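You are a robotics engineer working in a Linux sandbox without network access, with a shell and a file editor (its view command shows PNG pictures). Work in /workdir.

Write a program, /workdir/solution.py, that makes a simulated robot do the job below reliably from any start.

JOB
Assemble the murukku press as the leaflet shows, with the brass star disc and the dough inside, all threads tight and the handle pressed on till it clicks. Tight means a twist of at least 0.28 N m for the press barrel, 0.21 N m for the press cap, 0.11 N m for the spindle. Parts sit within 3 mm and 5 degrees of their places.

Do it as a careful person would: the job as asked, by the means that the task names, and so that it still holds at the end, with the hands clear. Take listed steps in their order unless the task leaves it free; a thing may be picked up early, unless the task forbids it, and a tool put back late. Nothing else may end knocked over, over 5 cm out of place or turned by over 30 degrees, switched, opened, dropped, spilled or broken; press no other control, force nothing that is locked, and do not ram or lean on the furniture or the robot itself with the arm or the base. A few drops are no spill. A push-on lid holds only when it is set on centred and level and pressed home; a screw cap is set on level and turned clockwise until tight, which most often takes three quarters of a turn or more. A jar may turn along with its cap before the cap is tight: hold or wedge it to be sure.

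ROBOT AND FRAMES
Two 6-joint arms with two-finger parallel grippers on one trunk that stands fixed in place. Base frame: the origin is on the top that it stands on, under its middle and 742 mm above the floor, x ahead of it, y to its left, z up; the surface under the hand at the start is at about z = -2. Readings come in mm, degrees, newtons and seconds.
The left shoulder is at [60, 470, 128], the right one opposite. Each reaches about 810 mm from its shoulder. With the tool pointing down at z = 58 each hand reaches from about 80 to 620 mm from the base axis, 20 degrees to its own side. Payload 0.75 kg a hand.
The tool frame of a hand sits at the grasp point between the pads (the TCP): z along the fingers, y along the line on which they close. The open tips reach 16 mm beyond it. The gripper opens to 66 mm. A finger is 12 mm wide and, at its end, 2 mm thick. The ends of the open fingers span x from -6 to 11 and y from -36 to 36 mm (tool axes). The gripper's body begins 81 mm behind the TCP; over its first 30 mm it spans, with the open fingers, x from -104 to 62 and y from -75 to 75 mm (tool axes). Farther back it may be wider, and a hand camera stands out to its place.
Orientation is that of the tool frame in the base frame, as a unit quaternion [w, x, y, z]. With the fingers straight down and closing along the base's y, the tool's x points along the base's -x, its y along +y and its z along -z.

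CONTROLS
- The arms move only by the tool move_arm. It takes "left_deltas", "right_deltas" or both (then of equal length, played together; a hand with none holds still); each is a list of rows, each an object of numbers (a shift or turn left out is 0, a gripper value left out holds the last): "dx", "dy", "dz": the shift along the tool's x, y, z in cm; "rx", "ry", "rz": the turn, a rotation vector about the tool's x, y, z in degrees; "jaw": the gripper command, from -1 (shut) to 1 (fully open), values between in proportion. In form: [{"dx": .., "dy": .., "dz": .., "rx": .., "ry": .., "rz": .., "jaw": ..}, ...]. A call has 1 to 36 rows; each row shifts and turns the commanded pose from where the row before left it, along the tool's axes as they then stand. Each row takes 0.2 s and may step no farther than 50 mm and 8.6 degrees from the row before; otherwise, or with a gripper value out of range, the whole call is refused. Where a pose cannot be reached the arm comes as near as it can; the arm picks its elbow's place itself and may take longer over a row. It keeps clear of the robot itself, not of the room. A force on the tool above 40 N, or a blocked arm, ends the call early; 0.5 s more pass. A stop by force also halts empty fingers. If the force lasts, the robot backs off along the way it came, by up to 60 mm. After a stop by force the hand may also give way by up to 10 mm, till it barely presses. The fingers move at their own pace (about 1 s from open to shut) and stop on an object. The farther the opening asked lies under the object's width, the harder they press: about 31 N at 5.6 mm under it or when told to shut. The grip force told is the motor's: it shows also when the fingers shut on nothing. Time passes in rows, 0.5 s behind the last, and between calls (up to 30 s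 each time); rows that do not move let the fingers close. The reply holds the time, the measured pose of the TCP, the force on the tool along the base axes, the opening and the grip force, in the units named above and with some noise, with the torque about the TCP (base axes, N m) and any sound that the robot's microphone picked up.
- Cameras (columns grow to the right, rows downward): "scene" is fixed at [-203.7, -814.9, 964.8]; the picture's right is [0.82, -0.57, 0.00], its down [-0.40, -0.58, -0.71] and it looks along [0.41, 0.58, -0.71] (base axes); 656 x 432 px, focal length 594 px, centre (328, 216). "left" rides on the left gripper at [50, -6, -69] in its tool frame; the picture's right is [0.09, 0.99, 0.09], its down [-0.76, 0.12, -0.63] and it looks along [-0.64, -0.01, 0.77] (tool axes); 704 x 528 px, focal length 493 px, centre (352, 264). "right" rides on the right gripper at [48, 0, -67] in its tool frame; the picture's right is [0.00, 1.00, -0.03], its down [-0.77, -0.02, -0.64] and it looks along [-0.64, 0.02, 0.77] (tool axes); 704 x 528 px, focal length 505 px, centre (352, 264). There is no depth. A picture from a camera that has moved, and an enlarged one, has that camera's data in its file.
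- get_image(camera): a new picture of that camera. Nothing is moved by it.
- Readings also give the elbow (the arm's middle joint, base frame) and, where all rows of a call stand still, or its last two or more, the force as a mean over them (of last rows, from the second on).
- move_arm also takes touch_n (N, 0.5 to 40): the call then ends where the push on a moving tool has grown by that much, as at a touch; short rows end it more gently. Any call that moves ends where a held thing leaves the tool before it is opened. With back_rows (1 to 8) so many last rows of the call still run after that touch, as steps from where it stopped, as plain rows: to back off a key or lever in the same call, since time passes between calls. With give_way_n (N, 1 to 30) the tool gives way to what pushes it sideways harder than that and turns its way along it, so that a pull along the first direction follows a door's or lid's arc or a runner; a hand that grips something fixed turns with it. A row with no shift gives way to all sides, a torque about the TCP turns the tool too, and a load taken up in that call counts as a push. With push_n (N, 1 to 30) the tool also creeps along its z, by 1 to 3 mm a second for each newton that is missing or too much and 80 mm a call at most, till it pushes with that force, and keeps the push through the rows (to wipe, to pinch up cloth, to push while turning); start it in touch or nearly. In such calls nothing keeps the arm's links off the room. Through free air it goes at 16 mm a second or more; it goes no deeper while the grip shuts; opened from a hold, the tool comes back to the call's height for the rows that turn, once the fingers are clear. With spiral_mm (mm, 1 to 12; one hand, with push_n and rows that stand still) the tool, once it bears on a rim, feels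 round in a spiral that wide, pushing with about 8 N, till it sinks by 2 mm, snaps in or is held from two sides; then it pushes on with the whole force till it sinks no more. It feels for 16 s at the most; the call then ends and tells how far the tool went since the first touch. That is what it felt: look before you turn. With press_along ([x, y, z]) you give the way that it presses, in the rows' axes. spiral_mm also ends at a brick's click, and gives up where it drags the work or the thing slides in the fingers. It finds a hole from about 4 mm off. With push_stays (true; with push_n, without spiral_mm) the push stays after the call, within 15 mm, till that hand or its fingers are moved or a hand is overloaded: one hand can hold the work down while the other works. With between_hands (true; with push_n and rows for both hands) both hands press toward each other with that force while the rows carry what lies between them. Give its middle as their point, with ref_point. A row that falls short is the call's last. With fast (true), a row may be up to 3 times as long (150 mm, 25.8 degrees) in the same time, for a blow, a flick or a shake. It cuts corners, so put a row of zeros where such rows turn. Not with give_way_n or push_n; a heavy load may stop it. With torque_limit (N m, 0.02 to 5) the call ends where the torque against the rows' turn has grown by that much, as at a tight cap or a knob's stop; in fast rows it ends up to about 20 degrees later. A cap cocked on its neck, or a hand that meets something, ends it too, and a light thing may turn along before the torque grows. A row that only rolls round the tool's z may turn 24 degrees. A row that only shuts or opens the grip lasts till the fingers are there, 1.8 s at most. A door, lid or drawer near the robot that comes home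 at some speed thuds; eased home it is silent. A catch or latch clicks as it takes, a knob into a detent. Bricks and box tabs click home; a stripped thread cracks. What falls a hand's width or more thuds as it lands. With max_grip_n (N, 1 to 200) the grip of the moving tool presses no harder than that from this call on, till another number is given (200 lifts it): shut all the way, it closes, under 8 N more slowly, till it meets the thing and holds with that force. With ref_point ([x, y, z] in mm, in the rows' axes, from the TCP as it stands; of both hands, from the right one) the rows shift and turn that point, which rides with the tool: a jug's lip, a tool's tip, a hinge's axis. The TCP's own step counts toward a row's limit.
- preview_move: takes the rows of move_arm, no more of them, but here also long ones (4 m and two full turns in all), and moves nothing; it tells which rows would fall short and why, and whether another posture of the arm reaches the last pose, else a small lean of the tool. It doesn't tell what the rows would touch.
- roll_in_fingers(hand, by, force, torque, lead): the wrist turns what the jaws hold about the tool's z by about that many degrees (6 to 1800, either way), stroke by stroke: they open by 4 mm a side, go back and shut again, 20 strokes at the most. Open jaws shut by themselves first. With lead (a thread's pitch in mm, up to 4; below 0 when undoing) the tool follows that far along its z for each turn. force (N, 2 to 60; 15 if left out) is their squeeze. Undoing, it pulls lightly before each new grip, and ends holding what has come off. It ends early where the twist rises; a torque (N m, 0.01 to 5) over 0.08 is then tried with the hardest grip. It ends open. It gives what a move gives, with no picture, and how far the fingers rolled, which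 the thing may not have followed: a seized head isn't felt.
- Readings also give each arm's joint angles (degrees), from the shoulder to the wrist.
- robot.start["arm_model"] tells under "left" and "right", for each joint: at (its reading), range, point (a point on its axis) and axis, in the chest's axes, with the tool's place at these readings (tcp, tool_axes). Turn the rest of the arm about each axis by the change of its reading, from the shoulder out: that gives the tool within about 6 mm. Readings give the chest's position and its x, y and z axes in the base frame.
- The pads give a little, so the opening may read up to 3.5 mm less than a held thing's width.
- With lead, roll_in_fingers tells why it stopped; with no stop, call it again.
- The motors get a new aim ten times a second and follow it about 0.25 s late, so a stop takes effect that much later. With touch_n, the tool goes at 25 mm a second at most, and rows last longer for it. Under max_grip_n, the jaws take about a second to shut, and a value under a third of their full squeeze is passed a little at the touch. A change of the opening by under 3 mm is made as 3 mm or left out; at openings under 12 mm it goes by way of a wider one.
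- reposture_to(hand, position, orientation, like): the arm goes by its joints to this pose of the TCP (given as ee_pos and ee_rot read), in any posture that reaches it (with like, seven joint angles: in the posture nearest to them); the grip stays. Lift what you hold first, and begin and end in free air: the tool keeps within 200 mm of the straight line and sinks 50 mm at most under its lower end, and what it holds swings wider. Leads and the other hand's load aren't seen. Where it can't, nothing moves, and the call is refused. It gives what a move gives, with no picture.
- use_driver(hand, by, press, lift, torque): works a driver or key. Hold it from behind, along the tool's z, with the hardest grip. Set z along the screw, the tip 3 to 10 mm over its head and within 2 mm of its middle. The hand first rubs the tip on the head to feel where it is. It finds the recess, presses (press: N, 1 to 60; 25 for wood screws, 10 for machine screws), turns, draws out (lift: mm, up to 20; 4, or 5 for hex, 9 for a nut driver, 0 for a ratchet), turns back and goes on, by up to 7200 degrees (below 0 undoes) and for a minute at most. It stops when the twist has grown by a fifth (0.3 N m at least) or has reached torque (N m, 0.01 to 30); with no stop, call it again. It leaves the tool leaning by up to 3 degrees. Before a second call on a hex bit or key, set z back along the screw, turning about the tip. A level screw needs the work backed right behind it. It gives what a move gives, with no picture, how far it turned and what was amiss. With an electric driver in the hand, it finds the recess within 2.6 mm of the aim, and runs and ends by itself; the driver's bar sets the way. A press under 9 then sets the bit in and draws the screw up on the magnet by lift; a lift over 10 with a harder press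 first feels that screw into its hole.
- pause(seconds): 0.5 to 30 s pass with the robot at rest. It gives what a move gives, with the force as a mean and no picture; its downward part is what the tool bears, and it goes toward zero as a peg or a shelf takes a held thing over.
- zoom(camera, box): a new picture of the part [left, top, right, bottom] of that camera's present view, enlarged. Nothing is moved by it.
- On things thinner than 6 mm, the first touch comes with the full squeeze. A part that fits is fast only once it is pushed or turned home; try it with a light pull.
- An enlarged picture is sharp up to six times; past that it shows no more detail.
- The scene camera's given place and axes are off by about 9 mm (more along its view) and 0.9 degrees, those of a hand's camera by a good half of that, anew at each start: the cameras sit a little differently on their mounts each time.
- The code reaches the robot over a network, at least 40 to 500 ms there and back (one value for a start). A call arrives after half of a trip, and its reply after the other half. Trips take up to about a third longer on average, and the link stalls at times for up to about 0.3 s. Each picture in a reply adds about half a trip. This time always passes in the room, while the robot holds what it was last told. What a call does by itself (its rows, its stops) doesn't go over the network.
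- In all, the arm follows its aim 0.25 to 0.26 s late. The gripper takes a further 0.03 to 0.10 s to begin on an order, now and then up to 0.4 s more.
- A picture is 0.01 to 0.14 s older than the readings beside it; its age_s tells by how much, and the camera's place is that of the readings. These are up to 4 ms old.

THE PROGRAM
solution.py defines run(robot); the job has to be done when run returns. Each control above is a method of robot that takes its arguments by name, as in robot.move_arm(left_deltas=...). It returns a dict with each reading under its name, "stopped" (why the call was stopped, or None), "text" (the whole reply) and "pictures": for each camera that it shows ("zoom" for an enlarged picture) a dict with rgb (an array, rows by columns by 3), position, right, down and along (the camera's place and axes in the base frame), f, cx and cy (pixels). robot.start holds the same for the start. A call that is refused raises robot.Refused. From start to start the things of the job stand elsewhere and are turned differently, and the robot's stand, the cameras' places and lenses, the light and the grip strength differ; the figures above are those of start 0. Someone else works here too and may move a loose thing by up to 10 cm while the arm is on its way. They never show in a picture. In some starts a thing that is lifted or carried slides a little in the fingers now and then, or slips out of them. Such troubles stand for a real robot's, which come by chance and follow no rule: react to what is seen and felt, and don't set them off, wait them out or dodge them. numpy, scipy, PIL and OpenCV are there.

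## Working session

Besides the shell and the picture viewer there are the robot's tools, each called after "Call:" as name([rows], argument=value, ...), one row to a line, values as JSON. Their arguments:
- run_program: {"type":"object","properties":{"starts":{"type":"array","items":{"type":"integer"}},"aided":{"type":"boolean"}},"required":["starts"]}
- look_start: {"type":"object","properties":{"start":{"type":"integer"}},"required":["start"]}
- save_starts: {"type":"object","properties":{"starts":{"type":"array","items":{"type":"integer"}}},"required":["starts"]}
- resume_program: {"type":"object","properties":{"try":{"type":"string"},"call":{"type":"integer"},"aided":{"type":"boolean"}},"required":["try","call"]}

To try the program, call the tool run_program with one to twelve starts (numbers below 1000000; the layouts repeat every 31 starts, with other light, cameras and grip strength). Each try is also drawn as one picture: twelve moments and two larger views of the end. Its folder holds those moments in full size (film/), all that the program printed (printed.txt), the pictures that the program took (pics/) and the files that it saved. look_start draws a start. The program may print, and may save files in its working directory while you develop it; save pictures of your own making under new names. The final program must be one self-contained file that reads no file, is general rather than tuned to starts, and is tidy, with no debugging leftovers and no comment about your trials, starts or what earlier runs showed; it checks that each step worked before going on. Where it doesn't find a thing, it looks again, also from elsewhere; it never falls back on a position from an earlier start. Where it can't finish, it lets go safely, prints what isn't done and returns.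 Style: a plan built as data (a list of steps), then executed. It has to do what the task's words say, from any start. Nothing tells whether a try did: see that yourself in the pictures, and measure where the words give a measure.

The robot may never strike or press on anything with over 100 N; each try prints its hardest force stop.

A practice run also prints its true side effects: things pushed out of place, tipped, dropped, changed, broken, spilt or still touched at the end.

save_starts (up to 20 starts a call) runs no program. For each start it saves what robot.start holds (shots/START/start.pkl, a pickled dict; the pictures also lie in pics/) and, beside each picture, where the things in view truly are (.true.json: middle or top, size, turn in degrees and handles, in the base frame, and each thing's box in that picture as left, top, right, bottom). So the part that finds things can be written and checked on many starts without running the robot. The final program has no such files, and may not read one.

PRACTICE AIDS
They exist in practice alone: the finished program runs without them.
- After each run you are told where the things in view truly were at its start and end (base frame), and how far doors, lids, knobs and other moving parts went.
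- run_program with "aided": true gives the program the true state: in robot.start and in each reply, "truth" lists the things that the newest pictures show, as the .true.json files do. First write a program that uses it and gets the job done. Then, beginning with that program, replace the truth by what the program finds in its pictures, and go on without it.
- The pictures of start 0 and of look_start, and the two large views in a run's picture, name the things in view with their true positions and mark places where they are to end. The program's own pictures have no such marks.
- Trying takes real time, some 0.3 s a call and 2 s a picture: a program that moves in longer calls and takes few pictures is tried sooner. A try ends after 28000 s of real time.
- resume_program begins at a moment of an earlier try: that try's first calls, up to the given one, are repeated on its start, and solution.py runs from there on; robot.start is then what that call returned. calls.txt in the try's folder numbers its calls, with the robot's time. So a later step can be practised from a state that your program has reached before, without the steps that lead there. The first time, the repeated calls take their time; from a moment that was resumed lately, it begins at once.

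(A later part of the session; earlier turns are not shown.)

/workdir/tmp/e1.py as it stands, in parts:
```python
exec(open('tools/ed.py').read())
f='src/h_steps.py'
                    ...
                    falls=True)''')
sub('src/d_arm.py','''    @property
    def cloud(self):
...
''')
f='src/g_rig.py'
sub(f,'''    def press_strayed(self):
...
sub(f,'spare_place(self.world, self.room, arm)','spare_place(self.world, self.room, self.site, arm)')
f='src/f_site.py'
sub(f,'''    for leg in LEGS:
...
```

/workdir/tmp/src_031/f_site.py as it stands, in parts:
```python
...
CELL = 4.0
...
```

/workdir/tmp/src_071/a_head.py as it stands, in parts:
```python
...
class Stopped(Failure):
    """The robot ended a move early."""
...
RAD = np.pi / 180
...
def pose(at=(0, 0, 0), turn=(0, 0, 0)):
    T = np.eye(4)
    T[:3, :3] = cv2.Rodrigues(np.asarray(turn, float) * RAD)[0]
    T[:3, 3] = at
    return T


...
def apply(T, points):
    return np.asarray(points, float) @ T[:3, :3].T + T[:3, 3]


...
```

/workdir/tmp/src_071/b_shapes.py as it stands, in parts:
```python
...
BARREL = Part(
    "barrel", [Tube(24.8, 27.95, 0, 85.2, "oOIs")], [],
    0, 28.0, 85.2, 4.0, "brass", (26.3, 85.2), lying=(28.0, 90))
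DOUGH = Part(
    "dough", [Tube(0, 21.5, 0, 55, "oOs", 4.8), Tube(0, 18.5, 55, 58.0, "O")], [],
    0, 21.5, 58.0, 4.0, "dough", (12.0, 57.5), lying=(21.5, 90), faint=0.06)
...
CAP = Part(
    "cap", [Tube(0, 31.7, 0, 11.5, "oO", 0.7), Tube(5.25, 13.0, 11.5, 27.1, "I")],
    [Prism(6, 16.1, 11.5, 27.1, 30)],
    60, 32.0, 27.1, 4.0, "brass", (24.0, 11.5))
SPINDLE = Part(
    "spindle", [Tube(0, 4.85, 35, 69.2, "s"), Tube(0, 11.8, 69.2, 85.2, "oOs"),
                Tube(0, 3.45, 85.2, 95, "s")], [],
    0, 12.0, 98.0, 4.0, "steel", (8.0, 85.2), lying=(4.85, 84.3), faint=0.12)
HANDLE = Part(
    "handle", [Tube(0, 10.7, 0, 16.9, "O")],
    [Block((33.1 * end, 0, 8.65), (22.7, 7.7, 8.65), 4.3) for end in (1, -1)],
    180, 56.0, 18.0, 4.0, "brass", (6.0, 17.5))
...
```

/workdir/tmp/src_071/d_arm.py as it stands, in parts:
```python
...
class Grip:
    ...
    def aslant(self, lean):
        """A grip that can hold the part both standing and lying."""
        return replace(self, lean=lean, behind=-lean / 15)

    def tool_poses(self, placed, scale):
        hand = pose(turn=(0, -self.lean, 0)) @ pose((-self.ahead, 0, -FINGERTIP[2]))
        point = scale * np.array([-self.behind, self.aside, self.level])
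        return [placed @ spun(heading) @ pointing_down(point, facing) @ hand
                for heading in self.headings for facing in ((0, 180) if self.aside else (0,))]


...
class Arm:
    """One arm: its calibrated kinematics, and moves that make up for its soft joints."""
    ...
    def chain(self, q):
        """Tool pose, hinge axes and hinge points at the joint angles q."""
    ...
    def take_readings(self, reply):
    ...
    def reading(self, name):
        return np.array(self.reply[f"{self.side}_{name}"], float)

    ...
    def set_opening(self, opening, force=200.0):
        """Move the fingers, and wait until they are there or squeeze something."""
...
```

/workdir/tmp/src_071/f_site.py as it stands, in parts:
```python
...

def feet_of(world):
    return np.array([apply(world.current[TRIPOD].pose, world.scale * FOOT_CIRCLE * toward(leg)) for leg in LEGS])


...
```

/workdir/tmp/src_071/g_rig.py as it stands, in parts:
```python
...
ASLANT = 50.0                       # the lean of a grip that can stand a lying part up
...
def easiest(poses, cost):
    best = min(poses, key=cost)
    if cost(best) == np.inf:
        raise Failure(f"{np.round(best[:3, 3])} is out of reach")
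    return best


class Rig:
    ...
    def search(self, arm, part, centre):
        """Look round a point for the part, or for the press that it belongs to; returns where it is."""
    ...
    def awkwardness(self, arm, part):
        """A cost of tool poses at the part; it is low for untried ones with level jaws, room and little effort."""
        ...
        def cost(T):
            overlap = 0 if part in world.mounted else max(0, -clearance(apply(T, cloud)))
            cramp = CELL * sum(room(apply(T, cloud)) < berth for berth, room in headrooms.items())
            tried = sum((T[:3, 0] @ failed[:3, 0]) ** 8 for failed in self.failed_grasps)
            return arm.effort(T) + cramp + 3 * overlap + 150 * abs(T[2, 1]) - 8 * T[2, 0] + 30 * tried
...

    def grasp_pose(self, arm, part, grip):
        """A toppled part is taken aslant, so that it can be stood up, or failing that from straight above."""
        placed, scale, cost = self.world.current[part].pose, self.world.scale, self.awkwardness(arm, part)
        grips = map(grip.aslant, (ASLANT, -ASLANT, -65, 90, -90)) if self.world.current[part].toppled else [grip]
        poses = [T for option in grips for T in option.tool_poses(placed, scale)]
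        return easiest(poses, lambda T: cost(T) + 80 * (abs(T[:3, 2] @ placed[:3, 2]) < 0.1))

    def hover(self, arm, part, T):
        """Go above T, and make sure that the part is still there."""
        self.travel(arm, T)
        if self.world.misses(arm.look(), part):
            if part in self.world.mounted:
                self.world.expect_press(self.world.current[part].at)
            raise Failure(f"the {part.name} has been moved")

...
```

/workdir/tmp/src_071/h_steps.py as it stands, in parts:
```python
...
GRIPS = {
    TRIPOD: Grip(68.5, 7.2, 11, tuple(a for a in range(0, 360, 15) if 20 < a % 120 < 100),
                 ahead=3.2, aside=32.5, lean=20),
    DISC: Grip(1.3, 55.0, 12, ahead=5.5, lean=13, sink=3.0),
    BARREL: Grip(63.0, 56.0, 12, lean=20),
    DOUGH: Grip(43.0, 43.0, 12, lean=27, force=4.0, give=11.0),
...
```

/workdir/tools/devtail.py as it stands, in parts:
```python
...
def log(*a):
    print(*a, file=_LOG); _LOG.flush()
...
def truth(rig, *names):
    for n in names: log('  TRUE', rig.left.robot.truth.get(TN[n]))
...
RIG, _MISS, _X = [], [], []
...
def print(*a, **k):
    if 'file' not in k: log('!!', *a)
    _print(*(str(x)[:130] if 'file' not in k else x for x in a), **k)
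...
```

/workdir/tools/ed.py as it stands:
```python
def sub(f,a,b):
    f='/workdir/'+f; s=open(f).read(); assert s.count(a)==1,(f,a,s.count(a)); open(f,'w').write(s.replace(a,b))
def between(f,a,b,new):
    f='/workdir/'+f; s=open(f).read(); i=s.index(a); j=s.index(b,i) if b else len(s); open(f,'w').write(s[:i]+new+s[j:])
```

```bash
cd /workdir && python - <<'E'
import re,glob
for f in sorted(glob.glob('runs/*/log.txt')):
    L=open(f).read().split('\n'); step=None; last=None
    for i,l in enumerate(L):
        if l.startswith('====='): step=l[6:40]
        if 'left the tool' in l and l.startswith('   #') and 'max_grip' not in l:
            prev=[x for x in L[max(0,i-14):i] if x.startswith('   #') and ' p[' in x][-3:]
            print(f.split('/')[1],step,[ (re.search(r' t(\d+)',x)[1],re.search(r'p(\[.*?\])',x)[1]) for x in prev+[l]], re.search(r"deltas': (\d+)",l)[1], re.search(r'row \d+',l)[0])
E
grep -h "left the tool" runs/067*/printed.txt | cut -c1-90
```

```text
057_start61 3 set the barrel into the ring [('316', '[319.3, 155.0, 90.3]'), ('318', '[319.4, 155.2, 91.0]'), ('320', '[319.4, 158.0, 110.6]'), ('324', '[254.8, 51.5, 133.1]')] 22 row 10
057_start61 3 set the barrel into the ring [('402', '[322.6, 156.4, 91.3]'), ('404', '[322.7, 156.4, 91.3]'), ('406', '[322.4, 157.9, 108.3]'), ('412', '[227.6, 9.8, 222.2]')] 22 row 20
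057_start63 9 set the spindle into the cap [('849', '[425.0, -355.9, 137.0]'), ('852', '[423.8, -355.5, 93.0]'), ('853', '[423.9, -355.2, 92.8]'), ('856', '[423.2, -354.8, 116.6]')] 5 row 5
061_start76 2 lay the star disc into the ring [('190', '[241.0, 232.5, 31.5]'), ('192', '[240.1, 231.9, 29.0]'), ('193', '[240.2, 232.0, 28.9]'), ('196', '[239.3, 231.8, 53.9]')] 5 row 5
061_start76 3 set the barrel into the ring [('416', '[269.3, -126.1, 78.1]'), ('418', '[269.5, -126.3, 78.1]'), ('420', '[269.9, -126.5, 99.6]'), ('424', '[245.1, -225.2, 130.2]')] 23 row 12
061_start79 2 lay the star disc into the ring [('167', '[172.3, 233.1, 18.3]'), ('168', '[172.3, 233.2, 18.2]'), ('170', '[171.2, 232.8, 42.7]'), ('175', '[158.1, 49.3, 73.6]')] 17 row 14
061_start84 3 set the barrel into the ring [('970', '[256.2, 17.6, 81.4]'), ('972', '[255.5, 19.3, 78.2]'), ('973', '[254.3, 21.3, 95.5]'), ('977', '[246.7, 10.2, 119.7]')] 18 row 6
062_start88 10 screw the spindle tight [('885', '[169.4, -78.7, 220.7]'), ('887', '[162.6, -77.8, 223.2]'), ('888', '[162.8, -77.0, 220.7]'), ('889', '[174.4, -79.2, 218.6]')] 2 row 2
062_start95 3 set the barrel into the ring [('430', '[364.8, 189.9, 74.2]'), ('432', '[364.4, 189.6, 73.9]'), ('434', '[362.7, 190.0, 92.2]'), ('438', '[351.8, 181.1, 116.2]')] 28 row 4
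062_start95 5 put the dough into the barrel [('754', '[161.5, -96.7, 116.6]'), ('755', '[161.5, -96.6, 116.6]'), ('756', '[161.5, -96.6, 116.5]'), ('759', '[163.3, -94.5, 176.0]')] 14 row 7
062_start95 11 set the handle on the spindle [('1149', '[325.3, -384.2, 14.1]'), ('1150', '[324.4, -384.0, 14.6]'), ('1152', '[324.2, -383.5, 14.6]'), ('1154', '[324.6, -382.8, 38.4]')] 5 row 5
062_start95 11 set the handle on the spindle [('1164', '[325.7, -384.8, 17.8]'), ('1165', '[324.5, -385.4, 13.8]'), ('1166', '[324.0, -385.6, 13.4]'), ('1169', '[324.9, -385.2, 40.3]')] 5 row 5
068_start108 7 set the cap on the barrel [('660', '[249.1, -176.1, 27.1]'), ('661', '[248.2, -177.1, 24.3]'), ('662', '[248.3, -177.1, 23.5]'), ('664', '[248.5, -177.5, 47.6]')] 5 row 5
068_start109 11 set the handle on the spindle [('1498', '[114.1, -7.0, 55.1]'), ('1499', '[113.7, -7.3, 54.1]'), ('1501', '[113.6, -7.5, 53.8]'), ('1505', '[114.2, -72.4, 54.8]')] 27 row 14
068_start110 11 set the handle on the spindle [('1166', '[138.0, -82.5, 53.1]'), ('1168', '[136.1, -83.3, 51.8]'), ('1169', '[135.7, -82.8, 52.0]'), ('1172', '[131.0, -128.3, 54.0]')] 14 row 11
068_start114 7 set the cap on the barrel [('876', '[346.2, -169.7, 29.3]'), ('877', '[347.3, -168.8, 29.5]'), ('879', '[348.5, -168.7, 53.7]'), ('882', '[280.4, -173.5, 95.0]')] 29 row 8
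068_start114 9 set the spindle into the cap [('1079', '[379.2, -288.0, 92.2]'), ('1080', '[378.6, -287.9, 87.8]'), ('1082', '[378.6, -287.8, 87.7]'), ('1084', '[378.3, -288.1, 112.8]')] 5 row 5
068_start114 9 set the spindle into the cap [('1097', '[379.1, -287.9, 90.9]'), ('1098', '[378.9, -287.6, 89.0]'), ('1100', '[379.2, -287.4, 88.9]'), ('1102', '[379.2, -287.5, 112.1]')] 5 row 5
stand the tripod within reach: stopped in row 7 (right hand): the held thing left the tool
set the barrel into the ring: stopped in row 11 (left hand): the held thing left the tool;
lay the star disc into the ring: stopped in row 6 (left hand): the held thing left the too
set the handle on the spindle: stopped in row 5 (right hand): the held thing left the tool
```

```bash
cd /workdir && python - <<'E'
exec(open('tools/ed.py').read())
sub('src/f_site.py','''def feet_of(world):''','''def mast_gap(points):
    """How far some points stay from the robot's mast, which leans back."""
    x, y, z = points.T
    return np.hypot(x + np.maximum(0, z - 40) / 3, y).min() - 50


def feet_of(world):''')
sub('src/g_rig.py','''            overlap = 0 if part in world.mounted else max(0, -clearance(apply(T, cloud)))
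            cramp = CELL * sum(room(apply(T, cloud)) < berth for berth, room in headrooms.items())
''','''            hand = apply(T, cloud)
            overlap = 0 if part in world.mounted else max(0, -clearance(hand), 3 * (8 - mast_gap(hand)))
            cramp = CELL * sum(room(hand) < berth for berth, room in headrooms.items())
''')
between('src/g_rig.py','    def grasp_pose','    def hover','''    def grasp_pose(self, arm, part, grip):
        """A toppled part is taken aslant from its top's side, so that it can be stood up, or failing that anyhow."""
        seen, cost = self.world.current[part], self.awkwardness(arm, part)
        grips = map(grip.aslant, (ASLANT, -ASLANT, -65, 90, -90, 125, -125)) if seen.toppled else [grip]
        poses = [T for option in grips for T in option.tool_poses(seen.pose, self.world.scale)]
        return easiest(poses, lambda T: cost(T) + 90 * (T[:3, 2] @ seen.pose[:3, 2] > -0.1))

''')
sub('src/d_arm.py','behind=-lean / 15','behind=-5 * np.sin(lean * RAD)')
E
cat dev/drop.py; cat > dev/drop3.py <<'E'

import random as _rd
_send = Arm.send
_DROPPED = {}
PLANNED = {BARREL: 2, DOUGH: 1, SPINDLE: 1, CAP: 1, HANDLE: 1}
def _sd(self, rows, **o):
    L = self.load
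    if not _DROPPED: _rd.seed(int(1e5 * RIG[0].world.scale) + int(self.home[0] * 10)); _DROPPED[0] = 0
    if L and not o and len(rows) > 8 and not getattr(L, 'went', 0):
        L.went = 1
        if _DROPPED.get(L.part, 0) < PLANNED.get(L.part, 0) and L.grip is GRIPS[L.part]:
            _DROPPED[L.part] = _DROPPED.get(L.part, 0) + 1
            k = _rd.randint(3, min(len(rows) - 3, 15))
            rows = [dict(r) for r in rows[:k + 2]]
            rows[k - 1]['jaw'] = float(min(1, 2 * (L.scale * L.grip.width + 10) / 66 - 1))
            with suppress(Stopped): _send(self, rows)
            self.take_readings(self.robot.pause(seconds=1))
            self.robot.reposture_to(hand=self.side, position=self.reading("ee_pos").tolist(), orientation=self.reading("ee_rot").tolist(), like=self.reading("joint angles").tolist())
            self.aim, self.commanded, self.drive = self.q.copy(), self.chain(self.q)[0], np.zeros(6)
            self.set_opening(0); self.robot.get_image(camera='scene')
            t = self.robot.truth[TN[L.part.name]]
            log('SABOTAGE', L.part.name, k, apply(self.tool, L.foot), 'lies', t['centre'], t['tilt'])
            raise Stopped('sabotage')
    return _send(self, rows, **o)
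Arm.send = _sd
_print0 = _print
def _print(*a, **k):
    if 'file' in k or 'sabotage' not in str(a[0]): _print0(*a, **k)
E
python tools/build.py dev script=dev/drop3.py
```

```text
import random as _rd
_offer = offer
_DROPPED = set()
def offer(rig, arm, joint):
    part = joint.part
    if part in (BARREL, DOUGH, SPINDLE) and part not in _DROPPED:
        _DROPPED.add(part); _rd.seed(int(1e5 * rig.world.scale) + len(_DROPPED))
        at = arm.tool[:3, 3]; share = _rd.uniform(0.0, 0.5)
        T = pose((rig.site - at) * (share, share, 0)) @ arm.tool
        if part is SPINDLE: T = raised(T, 20)
        rig.travel(arm, T)
        T = nudged(arm.tool @ pose(FINGERTIP), np.r_[0, 0, 8, _rd.choice((-1, -1, 0.7)) * 36 * toward(heading_of(T) - 90 + _rd.uniform(-60, 60))]) @ pose(-FINGERTIP)
        arm.move(T)
        log('SABOTAGE', part.name, share, arm.tool[:3, 3])
        arm.set_opening(66); arm.robot.pause(seconds=1); arm.set_opening(0)
        raise Stopped('sabotage')
    return _offer(rig, arm, joint)
{}
```

Call:
run_program(starts=[128,130,131,132,133,134,135,136], aided=true)

```text
start 128: the program ran to its end; ended at 1776 s after 897 calls; force stops 0; side effects: none; picture: runs/073_start128/film.png
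truly, at the start (base frame, mm): press tripod middle [414.0, 16.0, 39.0], turned 159.0 degrees; star disc middle [295.0, 317.0, 10.0], turned -117.0 degrees; dough roll middle [438.0, 355.0, 32.0], turned -128.0 degrees; piston middle [220.0, -182.0, 15.0], turned -51.0 degrees; press barrel middle [425.0, 256.0, 47.0], turned -96.0 degrees; press cap middle [406.0, -185.0, 16.0], turned -42.0 degrees; spindle middle [368.0, -309.0, 54.0], turned -69.0 degrees; wooden handle middle [255.0, -295.0, 11.0], turned 153.0 degrees; disc tray middle [379.0, 348.0, 3.0], turned -107.0 degrees; spindle tray middle [321.0, -241.0, 16.0], turned -96.0 degrees; noodle disc middle [328.0, 418.0, 10.0], turned -107.0 degrees; murukku press leaflet middle [633.0, 139.0, 130.0], turned -94.0 degrees
truly, at the end (base frame, mm): press tripod middle [131.0, -110.0, 39.0], turned 180.0 degrees; dough roll middle [132.0, -91.0, 102.0], turned 160.0 degrees; piston middle [132.0, -91.0, 145.0], turned -21.0 degrees; press barrel middle [131.0, -90.0, 117.0], turned 131.0 degrees; press cap middle [131.0, -90.0, 169.0], turned -18.0 degrees; spindle middle [131.0, -90.0, 210.0], turned 134.0 degrees; wooden handle middle [131.0, -90.0, 260.0], turned -102.0 degrees; noodle disc middle [329.0, 420.0, 10.0], turned -108.0 degrees; spindle tray middle [321.0, -241.0, 16.0], turned -96.0 degrees; disc tray middle [381.0, 352.0, 3.0], turned -108.0 degrees; napkin middle [294.0, -513.0, 20.0], its own corners [[296.0, -494.0, -2.0], [276.0, -612.0, 6.0], [311.0, -630.0, -2.0], [378.0, -402.0, -2.0]], 30% lying open; murukku press leaflet middle [633.0, 139.0, 130.0], turned -94.0 degrees
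stand the tripod within reach: the tripod does not stand where it should
set the barrel into the ring: the barrel does not sit right
ok 897 calls; real 2391 s

start 130: the program ran to its end; ended at 1592 s after 841 calls; force stops 0; side effects: none; picture: runs/073_start130/film.png
truly, at the start (base frame, mm): press tripod middle [190.0, -39.0, 30.0], turned 92.0 degrees; star disc middle [108.0, 168.0, 5.0], turned -129.0 degrees; dough roll middle [255.0, 248.0, 25.0], turned -33.0 degrees; piston middle [259.0, -277.0, 7.0], turned -14.0 degrees; press barrel middle [246.0, 128.0, 38.0], turned 174.0 degrees; press cap middle [409.0, -247.0, 8.0], turned 70.0 degrees; spindle middle [418.0, -325.0, 45.0], turned 145.0 degrees; wooden handle middle [320.0, -343.0, 4.0], turned -179.0 degrees; murukku press leaflet middle [537.0, 44.0, 123.0], turned -76.0 degrees; disc tray middle [181.0, 202.0, -3.0], turned -102.0 degrees; spindle tray middle [353.0, -296.0, 8.0], turned -77.0 degrees; noodle disc middle [128.0, 268.0, 5.0], turned -102.0 degrees
truly, at the end (base frame, mm): press tripod middle [137.0, -100.0, 30.0], turned 139.0 degrees; dough roll middle [148.0, -85.0, 90.0], turned 47.0 degrees; piston middle [149.0, -86.0, 131.0], turned -6.0 degrees; press barrel middle [149.0, -86.0, 105.0], turned -126.0 degrees; press cap middle [149.0, -86.0, 156.0], turned 146.0 degrees; spindle middle [149.0, -86.0, 193.0], turned -31.0 degrees; wooden handle middle [149.0, -86.0, 241.0], turned -104.0 degrees; spindle tray middle [353.0, -296.0, 8.0], turned -77.0 degrees; noodle disc middle [128.0, 268.0, 5.0], turned -102.0 degrees; disc tray middle [181.0, 202.0, -3.0], turned -102.0 degrees; napkin middle [387.0, -581.0, 13.0], its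 own corners [[383.0, -562.0, -9.0], [400.0, -680.0, -1.0], [439.0, -687.0, -9.0], [434.0, -449.0, -9.0]], 30% lying open; murukku press leaflet middle [537.0, 44.0, 123.0], turned -76.0 degrees
put the dough into the barrel: stopped in row 10 (left hand): the held thing left the tool; the commanded pose is now the measured
put the dough into the barrel: stopped in row 7 (right hand): the held thing left the tool; the commanded pose is now the measured
ok 841 calls; real 2077 s

start 131: the program ran to its end; ended at 1543 s after 329 calls; force stops 0; side effects: none; picture: runs/073_start131/film.png
truly, at the start (base frame, mm): press tripod middle [364.0, -21.0, 34.0], turned 149.0 degrees; star disc middle [314.0, 204.0, 9.0], turned -108.0 degrees; dough roll middle [444.0, 280.0, 29.0], turned 92.0 degrees; piston middle [151.0, -239.0, 11.0], turned -106.0 degrees; press barrel middle [440.0, 153.0, 43.0], turned -60.0 degrees; press cap middle [318.0, -232.0, 13.0], turned 121.0 degrees; spindle middle [347.0, -316.0, 49.0], turned -111.0 degrees; disc tray middle [386.0, 236.0, 1.0], turned -103.0 degrees; noodle disc middle [332.0, 300.0, 9.0], turned -103.0 degrees; spindle tray middle [261.0, -275.0, 12.0], turned -79.0 degrees; murukku press leaflet middle [596.0, -117.0, 127.0], turned -98.0 degrees
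truly, at the end (base frame, mm): press tripod middle [134.0, -84.0, 34.0], turned 129.0 degrees; star disc middle [147.0, -73.0, 64.0], turned -142.0 degrees; dough roll middle [444.0, 280.0, 29.0], turned 92.0 degrees; piston middle [151.0, -239.0, 11.0], turned -106.0 degrees; press barrel middle [366.0, 150.0, 48.0], turned -81.0 degrees; press cap middle [318.0, -232.0, 13.0], turned 121.0 degrees; spindle middle [347.0, -316.0, 49.0], turned -111.0 degrees; wooden handle middle [220.0, -323.0, 8.0], turned -20.0 degrees; noodle disc middle [332.0, 300.0, 9.0], turned -103.0 degrees; spindle tray middle [261.0, -275.0, 12.0], turned -79.0 degrees; disc tray middle [386.0, 236.0, 1.0], turned -103.0 degrees; murukku press leaflet middle [596.0, -117.0, 127.0], turned -98.0 degrees
set the barrel into the ring: the barrel is not to be seen
set the barrel into the ring: the barrel is not to be seen
set the barrel into the ring: the barrel is not to be seen
set the barrel into the ring: the barrel is not to be seen
set the barrel into the ring: the barrel is not to be seen
set the barrel into the ring: the barrel is not to be seen
set the barrel into the ring: the barrel is not to be seen
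Not done: set the barrel into the ring

start 132: the program ran to its end; ended at 1458 s after 715 calls; force stops 0; side effects: none; picture: runs/073_start132/film.png
truly, at the start (base frame, mm): press tripod middle [334.0, 96.0, 30.0], turned 104.0 degrees; star disc middle [353.0, 327.0, 5.0], turned 85.0 degrees; dough roll middle [471.0, 410.0, 24.0], turned -126.0 degrees; piston middle [213.0, -194.0, 8.0], turned -56.0 degrees; press barrel middle [471.0, 342.0, 37.0], turned 137.0 degrees; press cap middle [374.0, -242.0, 9.0], turned 13.0 degrees; spindle middle [350.0, -328.0, 44.0], turned -20.0 degrees; wooden handle middle [233.0, -275.0, 5.0], turned -166.0 degrees; disc tray middle [418.0, 372.0, -2.0], turned -89.0 degrees; noodle disc middle [351.0, 418.0, 5.0], turned -89.0 degrees; spindle tray middle [292.0, -259.0, 9.0], turned -104.0 degrees; murukku press leaflet middle [615.0, 18.0, 125.0], turned -97.0 degrees
truly, at the end (base frame, mm): press tripod middle [157.0, -89.0, 30.0], turned 138.0 degrees; dough roll middle [168.0, -76.0, 87.0], turned 166.0 degrees; press barrel middle [168.0, -76.0, 100.0], turned 51.0 degrees; press cap middle [168.0, -76.0, 148.0], turned -180.0 degrees; spindle middle [168.0, -76.0, 185.0], turned -14.0 degrees; wooden handle middle [168.0, -76.0, 230.0], turned -105.0 degrees; spindle tray middle [292.0, -259.0, 9.0], turned -104.0 degrees; noodle disc middle [351.0, 418.0, 5.0], turned -89.0 degrees; disc tray middle [418.0, 372.0, -2.0], turned -89.0 degrees; napkin middle [250.0, -511.0, 15.0], its own corners [[253.0, -492.0, -7.0], [226.0, -608.0, 1.0], [260.0, -629.0, -7.0], [341.0, -405.0, -7.0]], 30% lying open
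ok 715 calls; real 1950 s

start 133: the program ran to its end; ended at 1433 s after 741 calls; force stops 0; side effects: none; picture: runs/073_start133/film.png
truly, at the start (base frame, mm): press tripod middle [281.0, -25.0, 29.0], turned -16.0 degrees; star disc middle [197.0, 200.0, 5.0], turned -103.0 degrees; dough roll middle [305.0, 332.0, 24.0], turned -70.0 degrees; piston middle [250.0, -293.0, 7.0], turned -179.0 degrees; press barrel middle [340.0, 217.0, 36.0], turned -135.0 degrees; press cap middle [407.0, -269.0, 9.0], turned -142.0 degrees; spindle middle [453.0, -348.0, 43.0], turned -84.0 degrees; wooden handle middle [303.0, -391.0, 4.0], turned 176.0 degrees; disc tray middle [262.0, 255.0, -2.0], turned -83.0 degrees; murukku press leaflet middle [574.0, 34.0, 124.0], turned -82.0 degrees; noodle disc middle [183.0, 297.0, 5.0], turned -83.0 degrees; spindle tray middle [350.0, -318.0, 8.0], turned -75.0 degrees
truly, at the end (base frame, mm): press tripod middle [165.0, -68.0, 29.0], turned -10.0 degrees; dough roll middle [161.0, -86.0, 85.0], turned -122.0 degrees; press barrel middle [162.0, -85.0, 99.0], turned -59.0 degrees; press cap middle [162.0, -85.0, 146.0], turned -74.0 degrees; spindle middle [162.0, -85.0, 183.0], turned -147.0 degrees; wooden handle middle [162.0, -85.0, 227.0], turned -103.0 degrees; spindle tray middle [349.0, -318.0, 8.0], turned -75.0 degrees; noodle disc middle [183.0, 297.0, 5.0], turned -83.0 degrees; disc tray middle [262.0, 255.0, -2.0], turned -83.0 degrees; napkin middle [361.0, -593.0, 15.0], its own corners [[360.0, -575.0, -8.0], [362.0, -694.0, 0.0], [401.0, -705.0, -8.0], [423.0, -469.0, -8.0]], 30% lying open; murukku press leaflet middle [574.0, 34.0, 124.0], turned -82.0 degrees
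ok 741 calls; real 1928 s

start 134: the program ran to its end; ended at 1378 s after 364 calls; force stops 0; side effects: none; picture: runs/073_start134/film.png
truly, at the start (base frame, mm): press tripod middle [306.0, 5.0, 35.0], turned 115.0 degrees; star disc middle [252.0, 248.0, 12.0], turned -79.0 degrees; dough roll middle [382.0, 349.0, 31.0], turned 20.0 degrees; piston middle [217.0, -220.0, 14.0], turned -57.0 degrees; press barrel middle [389.0, 207.0, 43.0], turned -29.0 degrees; press cap middle [386.0, -245.0, 15.0], turned 38.0 degrees; spindle middle [374.0, -330.0, 49.0], turned -63.0 degrees; wooden handle middle [260.0, -333.0, 11.0], turned 180.0 degrees; disc tray middle [331.0, 290.0, 5.0], turned -98.0 degrees; spindle tray middle [298.0, -281.0, 15.0], turned -99.0 degrees; noodle disc middle [266.0, 353.0, 12.0], turned -98.0 degrees; murukku press leaflet middle [573.0, 61.0, 131.0], turned -94.0 degrees
truly, at the end (base frame, mm): press tripod middle [149.0, -88.0, 35.0], turned 138.0 degrees; star disc middle [159.0, -75.0, 63.0], turned -108.0 degrees; dough roll middle [382.0, 349.0, 31.0], turned 20.0 degrees; piston middle [217.0, -220.0, 14.0], turned -57.0 degrees; press barrel middle [160.0, -75.0, 105.0], turned 42.0 degrees; press cap middle [386.0, -245.0, 15.0], turned 38.0 degrees; spindle middle [374.0, -330.0, 49.0], turned -63.0 degrees; wooden handle middle [260.0, -333.0, 11.0], turned 180.0 degrees; noodle disc middle [266.0, 353.0, 12.0], turned -98.0 degrees; spindle tray middle [298.0, -281.0, 15.0], turned -99.0 degrees; disc tray middle [331.0, 290.0, 5.0], turned -98.0 degrees; napkin middle [252.0, -527.0, 22.0], its own corners [[254.0, -509.0, -1.0], [234.0, -626.0, 7.0], [269.0, -645.0, -1.0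], [337.0, -417.0, -1.0]], 30% lying open; murukku press leaflet middle [573.0, 61.0, 131.0], turned -94.0 degrees
set the barrel into the ring: the barrel is not to be seen
set the barrel into the ring: the barrel is not to be seen
set the barrel into the ring: the barrel is not to be seen
set the barrel into the ring: the barrel is not to be seen
set the barrel into the ring: the barrel is not to be seen
set the barrel into the ring: the barrel does not sit right
Not done: set the barrel into the ring

start 135: the program ran to its end; ended at 2079 s after 940 calls; force stops 0; side effects: none; picture: runs/073_start135/film.png
truly, at the start (base frame, mm): press tripod middle [350.0, -57.0, 35.0], turned 19.0 degrees; star disc middle [300.0, 204.0, 6.0], turned -98.0 degrees; dough roll middle [421.0, 277.0, 28.0], turned -72.0 degrees; piston middle [271.0, -246.0, 11.0], turned 24.0 degrees; press barrel middle [431.0, 201.0, 43.0], turned -139.0 degrees; press cap middle [404.0, -296.0, 12.0], turned -122.0 degrees; spindle middle [402.0, -374.0, 51.0], turned 129.0 degrees; wooden handle middle [274.0, -373.0, 7.0], turned -24.0 degrees; disc tray middle [376.0, 244.0, -1.0], turned -101.0 degrees; noodle disc middle [319.0, 305.0, 6.0], turned -101.0 degrees; spindle tray middle [323.0, -319.0, 12.0], turned -102.0 degrees; murukku press leaflet middle [620.0, 16.0, 126.0], turned -98.0 degrees
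truly, at the end (base frame, mm): press tripod middle [150.0, -79.0, 35.0], turned -2.0 degrees; dough roll middle [151.0, -98.0, 99.0], turned -4.0 degrees; piston middle [150.0, -98.0, 143.0], turned 61.0 degrees; press barrel middle [149.0, -98.0, 114.0], turned -30.0 degrees; press cap middle [149.0, -98.0, 167.0], turned 125.0 degrees; spindle middle [149.0, -98.0, 209.0], turned 123.0 degrees; wooden handle middle [243.0, -249.0, 11.0], turned 31.0 degrees; noodle disc middle [319.0, 305.0, 6.0], turned -101.0 degrees; spindle tray middle [323.0, -319.0, 12.0], turned -102.0 degrees; disc tray middle [376.0, 244.0, -1.0], turned -101.0 degrees
set the handle on the spindle: the fingers have missed the handle
set the handle on the spindle: the fingers have missed the handle
set the handle on the spindle: the fingers have missed the handle
set the handle on the spindle: the fingers have missed the handle
set the handle on the spindle: the fingers have missed the handle
set the handle on the spindle: the fingers have missed the handle
set the handle on the spindle: the fingers have missed the handle
Not done: set the handle on the spindle

start 136: the program ran to its end; ended at 1433 s after 347 calls; force stops 0; side effects: none; picture: runs/073_start136/film.png
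truly, at the start (base frame, mm): press tripod middle [406.0, 44.0, 36.0], turned -127.0 degrees; star disc middle [313.0, 280.0, 9.0], turned 77.0 degrees; dough roll middle [421.0, 394.0, 30.0], turned 55.0 degrees; piston middle [232.0, -154.0, 12.0], turned -141.0 degrees; press barrel middle [451.0, 279.0, 45.0], turned -77.0 degrees; press cap middle [389.0, -188.0, 14.0], turned 20.0 degrees; spindle middle [317.0, -328.0, 52.0], turned 53.0 degrees; wooden handle middle [225.0, -264.0, 9.0], turned 170.0 degrees; disc tray middle [376.0, 329.0, 1.0], turned -87.0 degrees; noodle disc middle [305.0, 376.0, 9.0], turned -87.0 degrees; spindle tray middle [284.0, -228.0, 13.0], turned -114.0 degrees; murukku press leaflet middle [618.0, 8.0, 128.0], turned -96.0 degrees
truly, at the end (base frame, mm): press tripod middle [125.0, -103.0, 36.0], turned 178.0 degrees; star disc middle [124.0, -84.0, 68.0], turned 36.0 degrees; dough roll middle [421.0, 394.0, 30.0], turned 55.0 degrees; piston middle [232.0, -154.0, 12.0], turned -141.0 degrees; press barrel middle [353.0, 236.0, 51.0], turned -112.0 degrees; press cap middle [389.0, -188.0, 14.0], turned 20.0 degrees; spindle middle [317.0, -328.0, 52.0], turned 53.0 degrees; wooden handle middle [225.0, -264.0, 9.0], turned 170.0 degrees; noodle disc middle [305.0, 376.0, 9.0], turned -87.0 degrees; disc tray middle [376.0, 329.0, 1.0], turned -87.0 degrees; spindle tray middle [284.0, -228.0, 13.0], turned -114.0 degrees; napkin middle [256.0, -523.0, 18.0], its own corners [[260.0, -505.0, -5.0], [233.0, -621.0, 3.0], [268.0, -642.0, -5.0], [347.0, -417.0, -5.0]], 30% lying open
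set the barrel into the ring: the barrel is not to be seen
set the barrel into the ring: the barrel is not to be seen
set the barrel into the ring: the barrel is not to be seen
set the barrel into the ring: the barrel is not to be seen
set the barrel into the ring: the barrel is not to be seen
set the barrel into the ring: the barrel is not to be seen
set the barrel into the ring: the barrel is not to be seen
Not done: set the barrel into the ring
```

```bash
cd /workdir; grep SABOTAGE runs/073*/log.txt | sed 's/runs.073_start//; s/.log.txt:SABOTAGE//' | cut -c1-110; for s in 131 134 136; do grep -m6 "MISSED" runs/073_start$s/log.txt | awk '{printf $3","}'; echo; ls runs/073_start$s | grep miss; done
```

```text
128 barrel 11 [279.89  77.75  37.18] lies [66.0, 99.0, 27.0] 90
128 barrel 8 [235.68  34.43  36.58] lies [175.0, 129.0, 27.0] 90
128 dough 13 [276.25  94.61  38.74] lies [319.0, 155.0, 28.0] 0
128 cap 12 [ 250.11 -104.33   67.51] lies [273.0, -112.0, 23.0] 22
128 spindle 13 [ 214.72 -135.13   62.72] lies [216.0, -137.0, 17.0] 78
128 handle 11 [ 219.68 -202.86   82.42] lies [221.0, -203.0, 17.0] 6
130 barrel 6 [255.64  78.49  32.32] lies [239.0, 112.0, 38.0] 0
130 barrel 3 [249.53  95.    31.43] lies [237.0, 116.0, 38.0] 0
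130 dough 12 [238.86  39.48  32.84] lies [250.0, 147.0, 17.0] 90
130 cap 8 [ 321.67 -176.66   34.19] lies [353.0, -211.0, 13.0] 8
130 spindle 6 [ 363.11 -258.23   43.83] lies [378.0, -269.0, 5.0] 84
130 handle 12 [ 251.54 -188.14   58.67] lies [250.0, -199.0, 11.0] 13
131 barrel 8 [304.92 124.57  38.65] lies [366.0, 150.0, 48.0] 12
132 barrel 8 [386.08 273.73  69.61] lies [444.0, 335.0, 37.0] 0
132 barrel 8 [405.45 283.95  70.  ] lies [465.0, 341.0, 37.0] 0
132 dough 7 [378.09 265.37  35.37] lies [425.0, 334.0, 24.0] 0
132 cap 4 [ 308.69 -228.67   34.48] lies [368.0, -241.0, 9.0] 0
132 spindle 10 [ 286.27 -236.14   46.59] lies [274.0, -232.0, 6.0] 84
132 handle 4 [ 223.77 -218.08   33.33] lies [232.0, -267.0, 5.0] 0
133 barrel 3 [308.44 147.54  32.4 ] lies [336.0, 213.0, 36.0] 0
133 barrel 14 [244.89  22.4   64.13] lies [246.0, 24.0, 33.0] 0
133 dough 15 [233.81   2.65  41.67] lies [246.0, 54.0, 20.0] 0
133 cap 7 [ 313.7  -190.07   32.47] lies [367.0, -236.0, 13.0] 8
133 spindle 7 [ 364.09 -273.23   45.51] lies [380.0, -280.0, 5.0] 84
133 handle 15 [ 233.85 -183.21   72.23] lies [241.0, -202.0, 0.0] 0
134 barrel 10 [270.35  35.77  35.76] lies [310.0, 103.0, 39.0] 0
134 barrel 3 [288.08  72.27  36.14] lies [319.0, 191.0, 35.0] 100
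135 barrel 6 [394.76 175.24  76.75] lies [418.0, 205.0, 43.0] 0
135 barrel 3 [413.33 213.02  80.55] lies [411.0, 213.0, 43.0] 0
135 dough 12 [266.92  64.16  36.38] lies [474.0, -91.0, 16.0] 90
135 cap 8 [ 358.04 -245.95   38.02] lies [374.0, -272.0, 12.0] 0
135 spindle 6 [ 329.96 -279.94   49.08] lies [331.0, -317.0, 8.0] 84
135 handle 12 [ 231.8  -215.69   66.69] lies [242.0, -248.0, 11.0] 94
136 barrel 8 [313.95 205.22  43.03] lies [353.0, 236.0, 51.0] 14
127,130,132,134,136,138,
ck_0127_miss.pkl
ck_0130_miss.pkl
ck_0132_miss.pkl
ck_0134_miss.pkl
133,136,157,160,162,164,
ck_0133_miss.pkl
ck_0136_miss.pkl
ck_0157_miss.pkl
ck_0160_miss.pkl
133,136,138,140,142,144,
ck_0133_miss.pkl
ck_0136_miss.pkl
ck_0138_miss.pkl
ck_0140_miss.pkl
```

```bash
cd /workdir && python tools/pic.py 4 0.45 None 073_start131:127,130,132,134 073_start134:157,160,162,164 073_start136:133,136,138,140; cat tools/ck.py; cat src/c_vision.py
```

```text
exec(open('/workdir/tools/lib.py').read())
def load(f):
    f=glob.glob('/workdir/runs/'+f)[0]
    st=re.search(r'start(\d+)',f)[1]; g=f'/workdir/shots/{st}/start.pkl'; FAKE=type('R',(),dict(start=pickle.load(open(g,'rb')) if os.path.exists(g) else None))
    def im(g): return cv2.imread(g if os.path.exists(g) and g.startswith('/workdir/runs') else os.path.join(os.path.dirname(f),os.path.basename(g)),-1)
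    class U(pickle.Unpickler):
        def persistent_load(s, i): return FAKE if i[0]=='robot' else im(i[1]) if i[0]=='image' else globals()[i[1]] if i[0]=='class' else next(p for p in PARTS if p.name==i[1])
    return U(open(f,'rb')).load()[1]
from pic import pic
def replay(rig,run,n=None,f=None):
    f=f or pic(run,n); arm=rig.left if 'left' in f else rig.right
    def P(f): return Picture(dict(json.load(open(f[:-4]+'.json')),rgb=cv2.imread(f)[...,::-1]))
    p=P(f); told=p.camera@inverse(inverse(arm.home_pose)@P(f'/workdir/runs/{run}/pics/000_{arm.side}.png').camera)
    e=arm.errors; arm.errors=e*0; q=arm.joints_for(told); arm.errors=e
    if n:
        for l in open(f'/workdir/runs/{run}/log.txt'):
            m=re.match(r"   #(\d+) .*'%s_deltas.* o([\d.]+) g"%arm.side,l)
            if m and int(m[1])<n: arm.opening=float(m[2])
    arm.q=q; return arm.adopt(p,q)
def crop(im,c,h):
    c=np.clip(np.asarray(c).astype(int),h,np.array(im.shape[1::-1])-h); return im[c[1]-h:c[1]+h,c[0]-h:c[0]+h]
# -------------------------------------------------------------------- vision

OPPONENT = np.array([[1 / 3, 1 / 3, 1 / 3], [0.8, 0, -0.8], [-0.4, 0.8, -0.4]], np.float32)
COLOURS = {                      # ranges of hue (degrees) and saturation
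    "brass": ((15, 62), (0.42, 1.0)),
    "dough": ((12, 70), (0.15, 0.66)),
    "steel": ((0, 360), (0.0, 0.3)),
    "any": ((0, 360), (0.0, 1.0)),
}
GOOD_FIT, SURE_FIT = 0.76, 0.85  # share of a part's edges that a picture has to show
TOPPLED = 60.0                   # degrees of tilt


def sample(image, uv, border=cv2.BORDER_CONSTANT, method=cv2.INTER_LINEAR):
    uv = uv.astype(np.float32)
    return cv2.remap(image, uv[..., 0], uv[..., 1], method, borderMode=border)


class Picture:
    """A camera picture with the best present estimate of the camera's pose."""

    def __init__(self, data):
        self.rgb = np.ascontiguousarray(data["rgb"], np.uint8)
        self.f = float(data["f"])
        self.centre = np.array([data["cx"], data["cy"]], float) - 0.5
        self.camera = pose_from_axes(data["position"], [data["right"], data["down"], data["along"]])
        self.blocked = np.zeros(self.rgb.shape[:2], np.uint8)
        self._edge_maps = {}

    @cached_property
    def channels(self):
        return cv2.GaussianBlur(self.rgb.astype(np.float32), (0, 0), 0.8) @ OPPONENT.T

    @cached_property
    def hsv(self):
        return cv2.cvtColor(cv2.blur(self.rgb, (3, 3)).astype(np.float32) / 255, cv2.COLOR_RGB2HSV)

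    @cached_property
    def noise(self):
        step = self.channels[::3, 2::3][:, :200] - self.channels[::3, :-2:3][:, :200]
        return max(0.4, float(np.median(np.linalg.norm(step, axis=2))) / 2)

    def shed(self):
        """Free the memory of what was derived from the pixels."""
        self._edge_maps = {}
        for name in ("channels", "hsv"):
            vars(self).pop(name, None)

    @property
    def eye(self):
        return self.camera[:3, 3]

    def project(self, points):
        local = (points - self.eye) @ self.camera[:3, :3]
        return self.centre + self.f * local[..., :2] / np.maximum(local[..., 2:], 1)

    def project_edges(self, points, tangents):
        uv = self.project(points)
        along = unit(self.project(points + 0.1 * tangents) - uv)
        return uv, np.c_[along[:, 1], -along[:, 0]]

    def pixels_per_mm(self, point):
        return self.f / max(20.0, (point - self.eye) @ self.camera[:3, 2])

    def edge_gradient(self, points, normals):
        """Pixels that each edge moves along its normal per mm that its point moves."""
        local = (points - self.eye) @ self.camera[:3, :3]
        rate = np.c_[normals, -(normals * local[:, :2]).sum(1) / local[:, 2]]
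        return self.f / local[:, 2:] * rate @ self.camera[:3, :3].T

    def shows(self, uv):
        rows, columns = self.blocked.shape
        ok = np.all((uv > 4) & (uv < (columns - 5, rows - 5)), axis=-1)
        ok[ok] = self.blocked[uv[ok][:, 1].astype(int), uv[ok][:, 0].astype(int)] == 0
        return ok

    def block(self, points):
        """Ignore the pixels behind the convex hull of these points."""
        hull = cv2.convexHull(self.project(points).clip(-20000, 20000).astype(np.int32))
        cv2.fillConvexPoly(self.blocked, hull, 1)
        cv2.polylines(self.blocked, [hull], True, 1, int(self.f / 50))

    def agreement(self, uv, normals, blur):
        """How well edges with these normals fit the picture at uv, from -1 to 1."""
        if blur not in self._edge_maps:
            gx = cv2.Sobel(self.channels, cv2.CV_32F, 1, 0) / 8
            gy = cv2.Sobel(self.channels, cv2.CV_32F, 0, 1) / 8
            weight = (self.blocked == 0) / ((gx * gx + gy * gy).sum(2) + (5 * self.noise) ** 2)
            doubled = np.dstack([(gx * gx - gy * gy).sum(2) * weight, 2 * (gx * gy).sum(2) * weight])
            self._edge_maps[blur] = cv2.GaussianBlur(doubled.astype(np.float32), (0, 0), blur)
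        x, y = normals.T
        found = sample(self._edge_maps[blur], uv)
        return found[..., 0] * (x * x - y * y) + found[..., 1] * 2 * x * y

    def nearest_edges(self, uv, normals, reach):
        """Offset along each normal to the likeliest edge, and whether there is one."""
        steps = np.arange(-reach - 1, reach + 1.01, 0.5)
        across = uv[:, None] + steps[None, :, None] * normals[:, None]
        along = np.c_[-normals[:, 1], normals[:, 0]][:, None]
        strips = [sample(self.channels, across + shift * along, cv2.BORDER_REPLICATE, cv2.INTER_CUBIC)
                  for shift in (-1.5, 0, 1.5)]
        profile = sum(strips) / 3
        slope = np.linalg.norm(profile[:, 2:] - profile[:, :-2], axis=2)
        sideways = np.linalg.norm(strips[2] - strips[0], axis=2)[:, 2:-2] / 3
        before, here, after = slope[:, :-2], slope[:, 1:-1], slope[:, 2:]
        peak = (here >= before) & (here > after) & (here > 2.5 * self.noise) & (here > 1.8 * sideways)
        merit = peak * np.sqrt(here) * np.exp(-0.5 * (steps[2:-2] / (0.7 * reach)) ** 2)
        best = np.arange(len(uv)), merit.argmax(1)
        bend = np.minimum(before[best] - 2 * here[best] + after[best], -1e-6)
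        found = merit[best] > 0
        offset = steps[2:-2][best[1]] + 0.25 * (before[best] - after[best]) / bend
        return np.where(found, offset, 0.0), found

    def has_colour(self, uv, colour):
        hue, saturation, value = np.moveaxis(sample(self.hsv, uv, method=cv2.INTER_NEAREST), -1, 0)
        hues, saturations = COLOURS[colour]
        return ((hue >= hues[0]) & (hue <= hues[1]) & (value > 0.1 * (colour != "any"))
                & (saturation >= saturations[0]) & (saturation <= saturations[1]))


@dataclass(eq=False)
class Sighting:
    """An outline fitted to a picture."""
    picture: Picture
    pose: np.ndarray
    points: np.ndarray      # on the model, at scale 1
    uv: np.ndarray
    normals: np.ndarray
    weights: np.ndarray
    quality: float          # share of the edges in view that were found
    in_view: float          # share of the outline that is in view; a long one counts as whole sooner
    exposed: float          # the share that is not hidden


def fit_outline(picture, outline, guess, scale, spread, reaches, hidden=None):
    """Fit a pose to the picture's edges; spread is how far it may be from guess."""
    T = guess
    prior = 1 / np.square(spread)
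    for reach in reaches:
        points, tangents = outline(apply(inverse(T), picture.eye) / scale)
        placed = apply(T, scale * points)
        uv, normals = picture.project_edges(placed, tangents @ T[:3, :3].T)
        exposed = ~hidden(placed) if hidden else np.ones(len(placed), bool)
        seen = picture.shows(uv) & exposed
        if seen.sum() < 16:
            return None
        points, uv, normals = points[seen], uv[seen], normals[seen]
        offset, found = picture.nearest_edges(uv, normals, reach)
        uv = uv + offset[:, None] * normals
        slack = max(0.5, reach / 4)
        for _ in range(3):
            placed = apply(T, scale * points)
            miss = ((uv - picture.project(placed)) * normals).sum(1)
            weights = found / (1 + (miss / slack) ** 2) / (2 * slack) ** 2
            rate = picture.edge_gradient(placed, normals)
            jacobian = np.c_[rate, np.cross(placed - T[:3, 3], rate) * RAD]
            T = nudged(T, np.linalg.solve(jacobian.T @ (jacobian * weights[:, None]) + np.diag(prior),
                                          jacobian.T @ (weights * miss) + prior * difference(guess, T)))
    quality = float(np.mean(found & (abs(miss) < 2 * slack)))
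    shares = np.minimum([seen.sum(), exposed.sum()], 200) / min(len(seen), 200)
    return Sighting(picture, T, points, uv, normals, weights, quality, *shares)


def fit_part(picture, part, guess, scale, spread, hidden=None, within=4.0):
    """Fit a part that lies within so many mm of guess, at any turn about its axis."""
    density = picture.pixels_per_mm(apply(guess, scale * part.height * UP))
    fine = max(2.0, 0.7 * density)
    reaches = [max(fine, share * within * density) for share in (1, 0.75, 0.5, 0.3, 0, 0)]
    if part.period:
        rough = fit_outline(picture, lambda eye: part.outline(eye, True), guess, scale, spread,
                            reaches[:4], hidden)
        if rough is None:
            return None

        def merit(T):
            points, tangents = part.outline(apply(inverse(T), picture.eye) / scale)
            uv, normals = picture.project_edges(apply(T, scale * points), tangents @ T[:3, :3].T)
            return picture.agreement(uv[None], normals, 1.5).mean()

        guess = max((rough.pose @ spun(a) for a in np.arange(-part.period / 2, part.period / 2, 3)), key=merit)
        reaches = reaches[1:]
    return fit_outline(picture, part.outline, guess, scale, spread, reaches, hidden)


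def likely_places(picture, part, guess, scale, radius, count, hidden):
    """Level shifts of guess, within radius, at which the picture resembles the part.

    A toppled part that is sought far and wide may point any way.
    """
    turns = range(0, 360, 10) if count > 1 and tilt_of(guess) > TOPPLED else [0]
    tile = min(radius, 30.0)
    tiles = np.arange(-np.ceil((radius - tile) / 60), np.ceil((radius - tile) / 60) + 1) * 60
    patch = scale * np.array([part.patch[0] * toward(a) + part.patch[1] * UP for a in range(0, 360, 30)])
    places = []
    for x, y, turn in product(tiles, tiles, turns):
        T = nudged(guess, (x, y, 0, 0, 0, turn))
        top = apply(T, scale * part.height * UP)
        density = picture.pixels_per_mm(top)
        margin = (tile + (part.radius if count == 1 else 0)) * density
        uv = picture.project(top)
        if np.any(uv < -margin) or np.any(uv > np.array(picture.blocked.shape[::-1]) + margin):
            continue
        blur = 1.5 if density < 2.5 else 3.0
        steps = np.arange(-tile, tile + 0.01, max(0.6, 1.4 * blur / density))
        shifts = np.stack(np.meshgrid(steps, steps, [0.0]), -1).reshape(-1, 1, 3)
        uv = picture.project(apply(T, patch) + shifts)
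        in_view = picture.shows(uv)
        coloured = (picture.has_colour(uv, part.colour) & in_view).sum(1)
        shifts = shifts[coloured >= np.maximum(3, 0.7 * in_view.sum(1))]
        if not len(shifts):
            continue
        points, tangents = part.outline(apply(inverse(T), picture.eye) / scale, True)
        points, tangents = apply(T, scale * points), tangents @ T[:3, :3].T
        normals = picture.project_edges(points, tangents)[1]
        merit = picture.agreement(picture.project(points + shifts), normals, blur)
        merit = (merit * ~hidden(points)).mean(1)
        places.append((merit.max(), pose(shifts[merit.argmax(), 0]) @ T))
    chosen = []
    for _, T in sorted(places, key=lambda place: -place[0]):
        if len(chosen) < count and all(flat_distance(T[:3, 3], other[:3, 3]) > 8 for other in chosen):
            chosen.append(T)
    return chosen


def fit_camera_mount(pictures, told_mount, opening):
    """The camera's pose in the tool frame, from the fingers; they alone stay sharp in a blend of pictures."""
    picture = copy(pictures[0])
    picture.rgb = np.mean([other.rgb for other in pictures], axis=0).astype(np.uint8)
    picture.camera, picture.blocked = told_mount, np.zeros_like(picture.blocked)
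    picture.shed()
    points, tangents = finger_outline(opening)
    normals = picture.project_edges(points, tangents)[1]
    sideways = np.arange(-14, 14.1, 1.0)
    shifts = np.stack(np.meshgrid(sideways, sideways, np.arange(-24, 24.1, 2.0)), -1).reshape(-1, 1, 3)
    shifts = shifts @ told_mount[:3, :3].T
    merit = picture.agreement(picture.project(points + shifts), normals, 3.0).sum(1)
    fit = fit_outline(picture, lambda eye: (points, tangents), pose(shifts[merit.argmax(), 0]), 1.0,
                      (10, 10, 10, 0.5, 0.5, 0.5), (12, 6, 3, 2, 2))
    return inverse(fit.pose) @ told_mount if fit else told_mount
```

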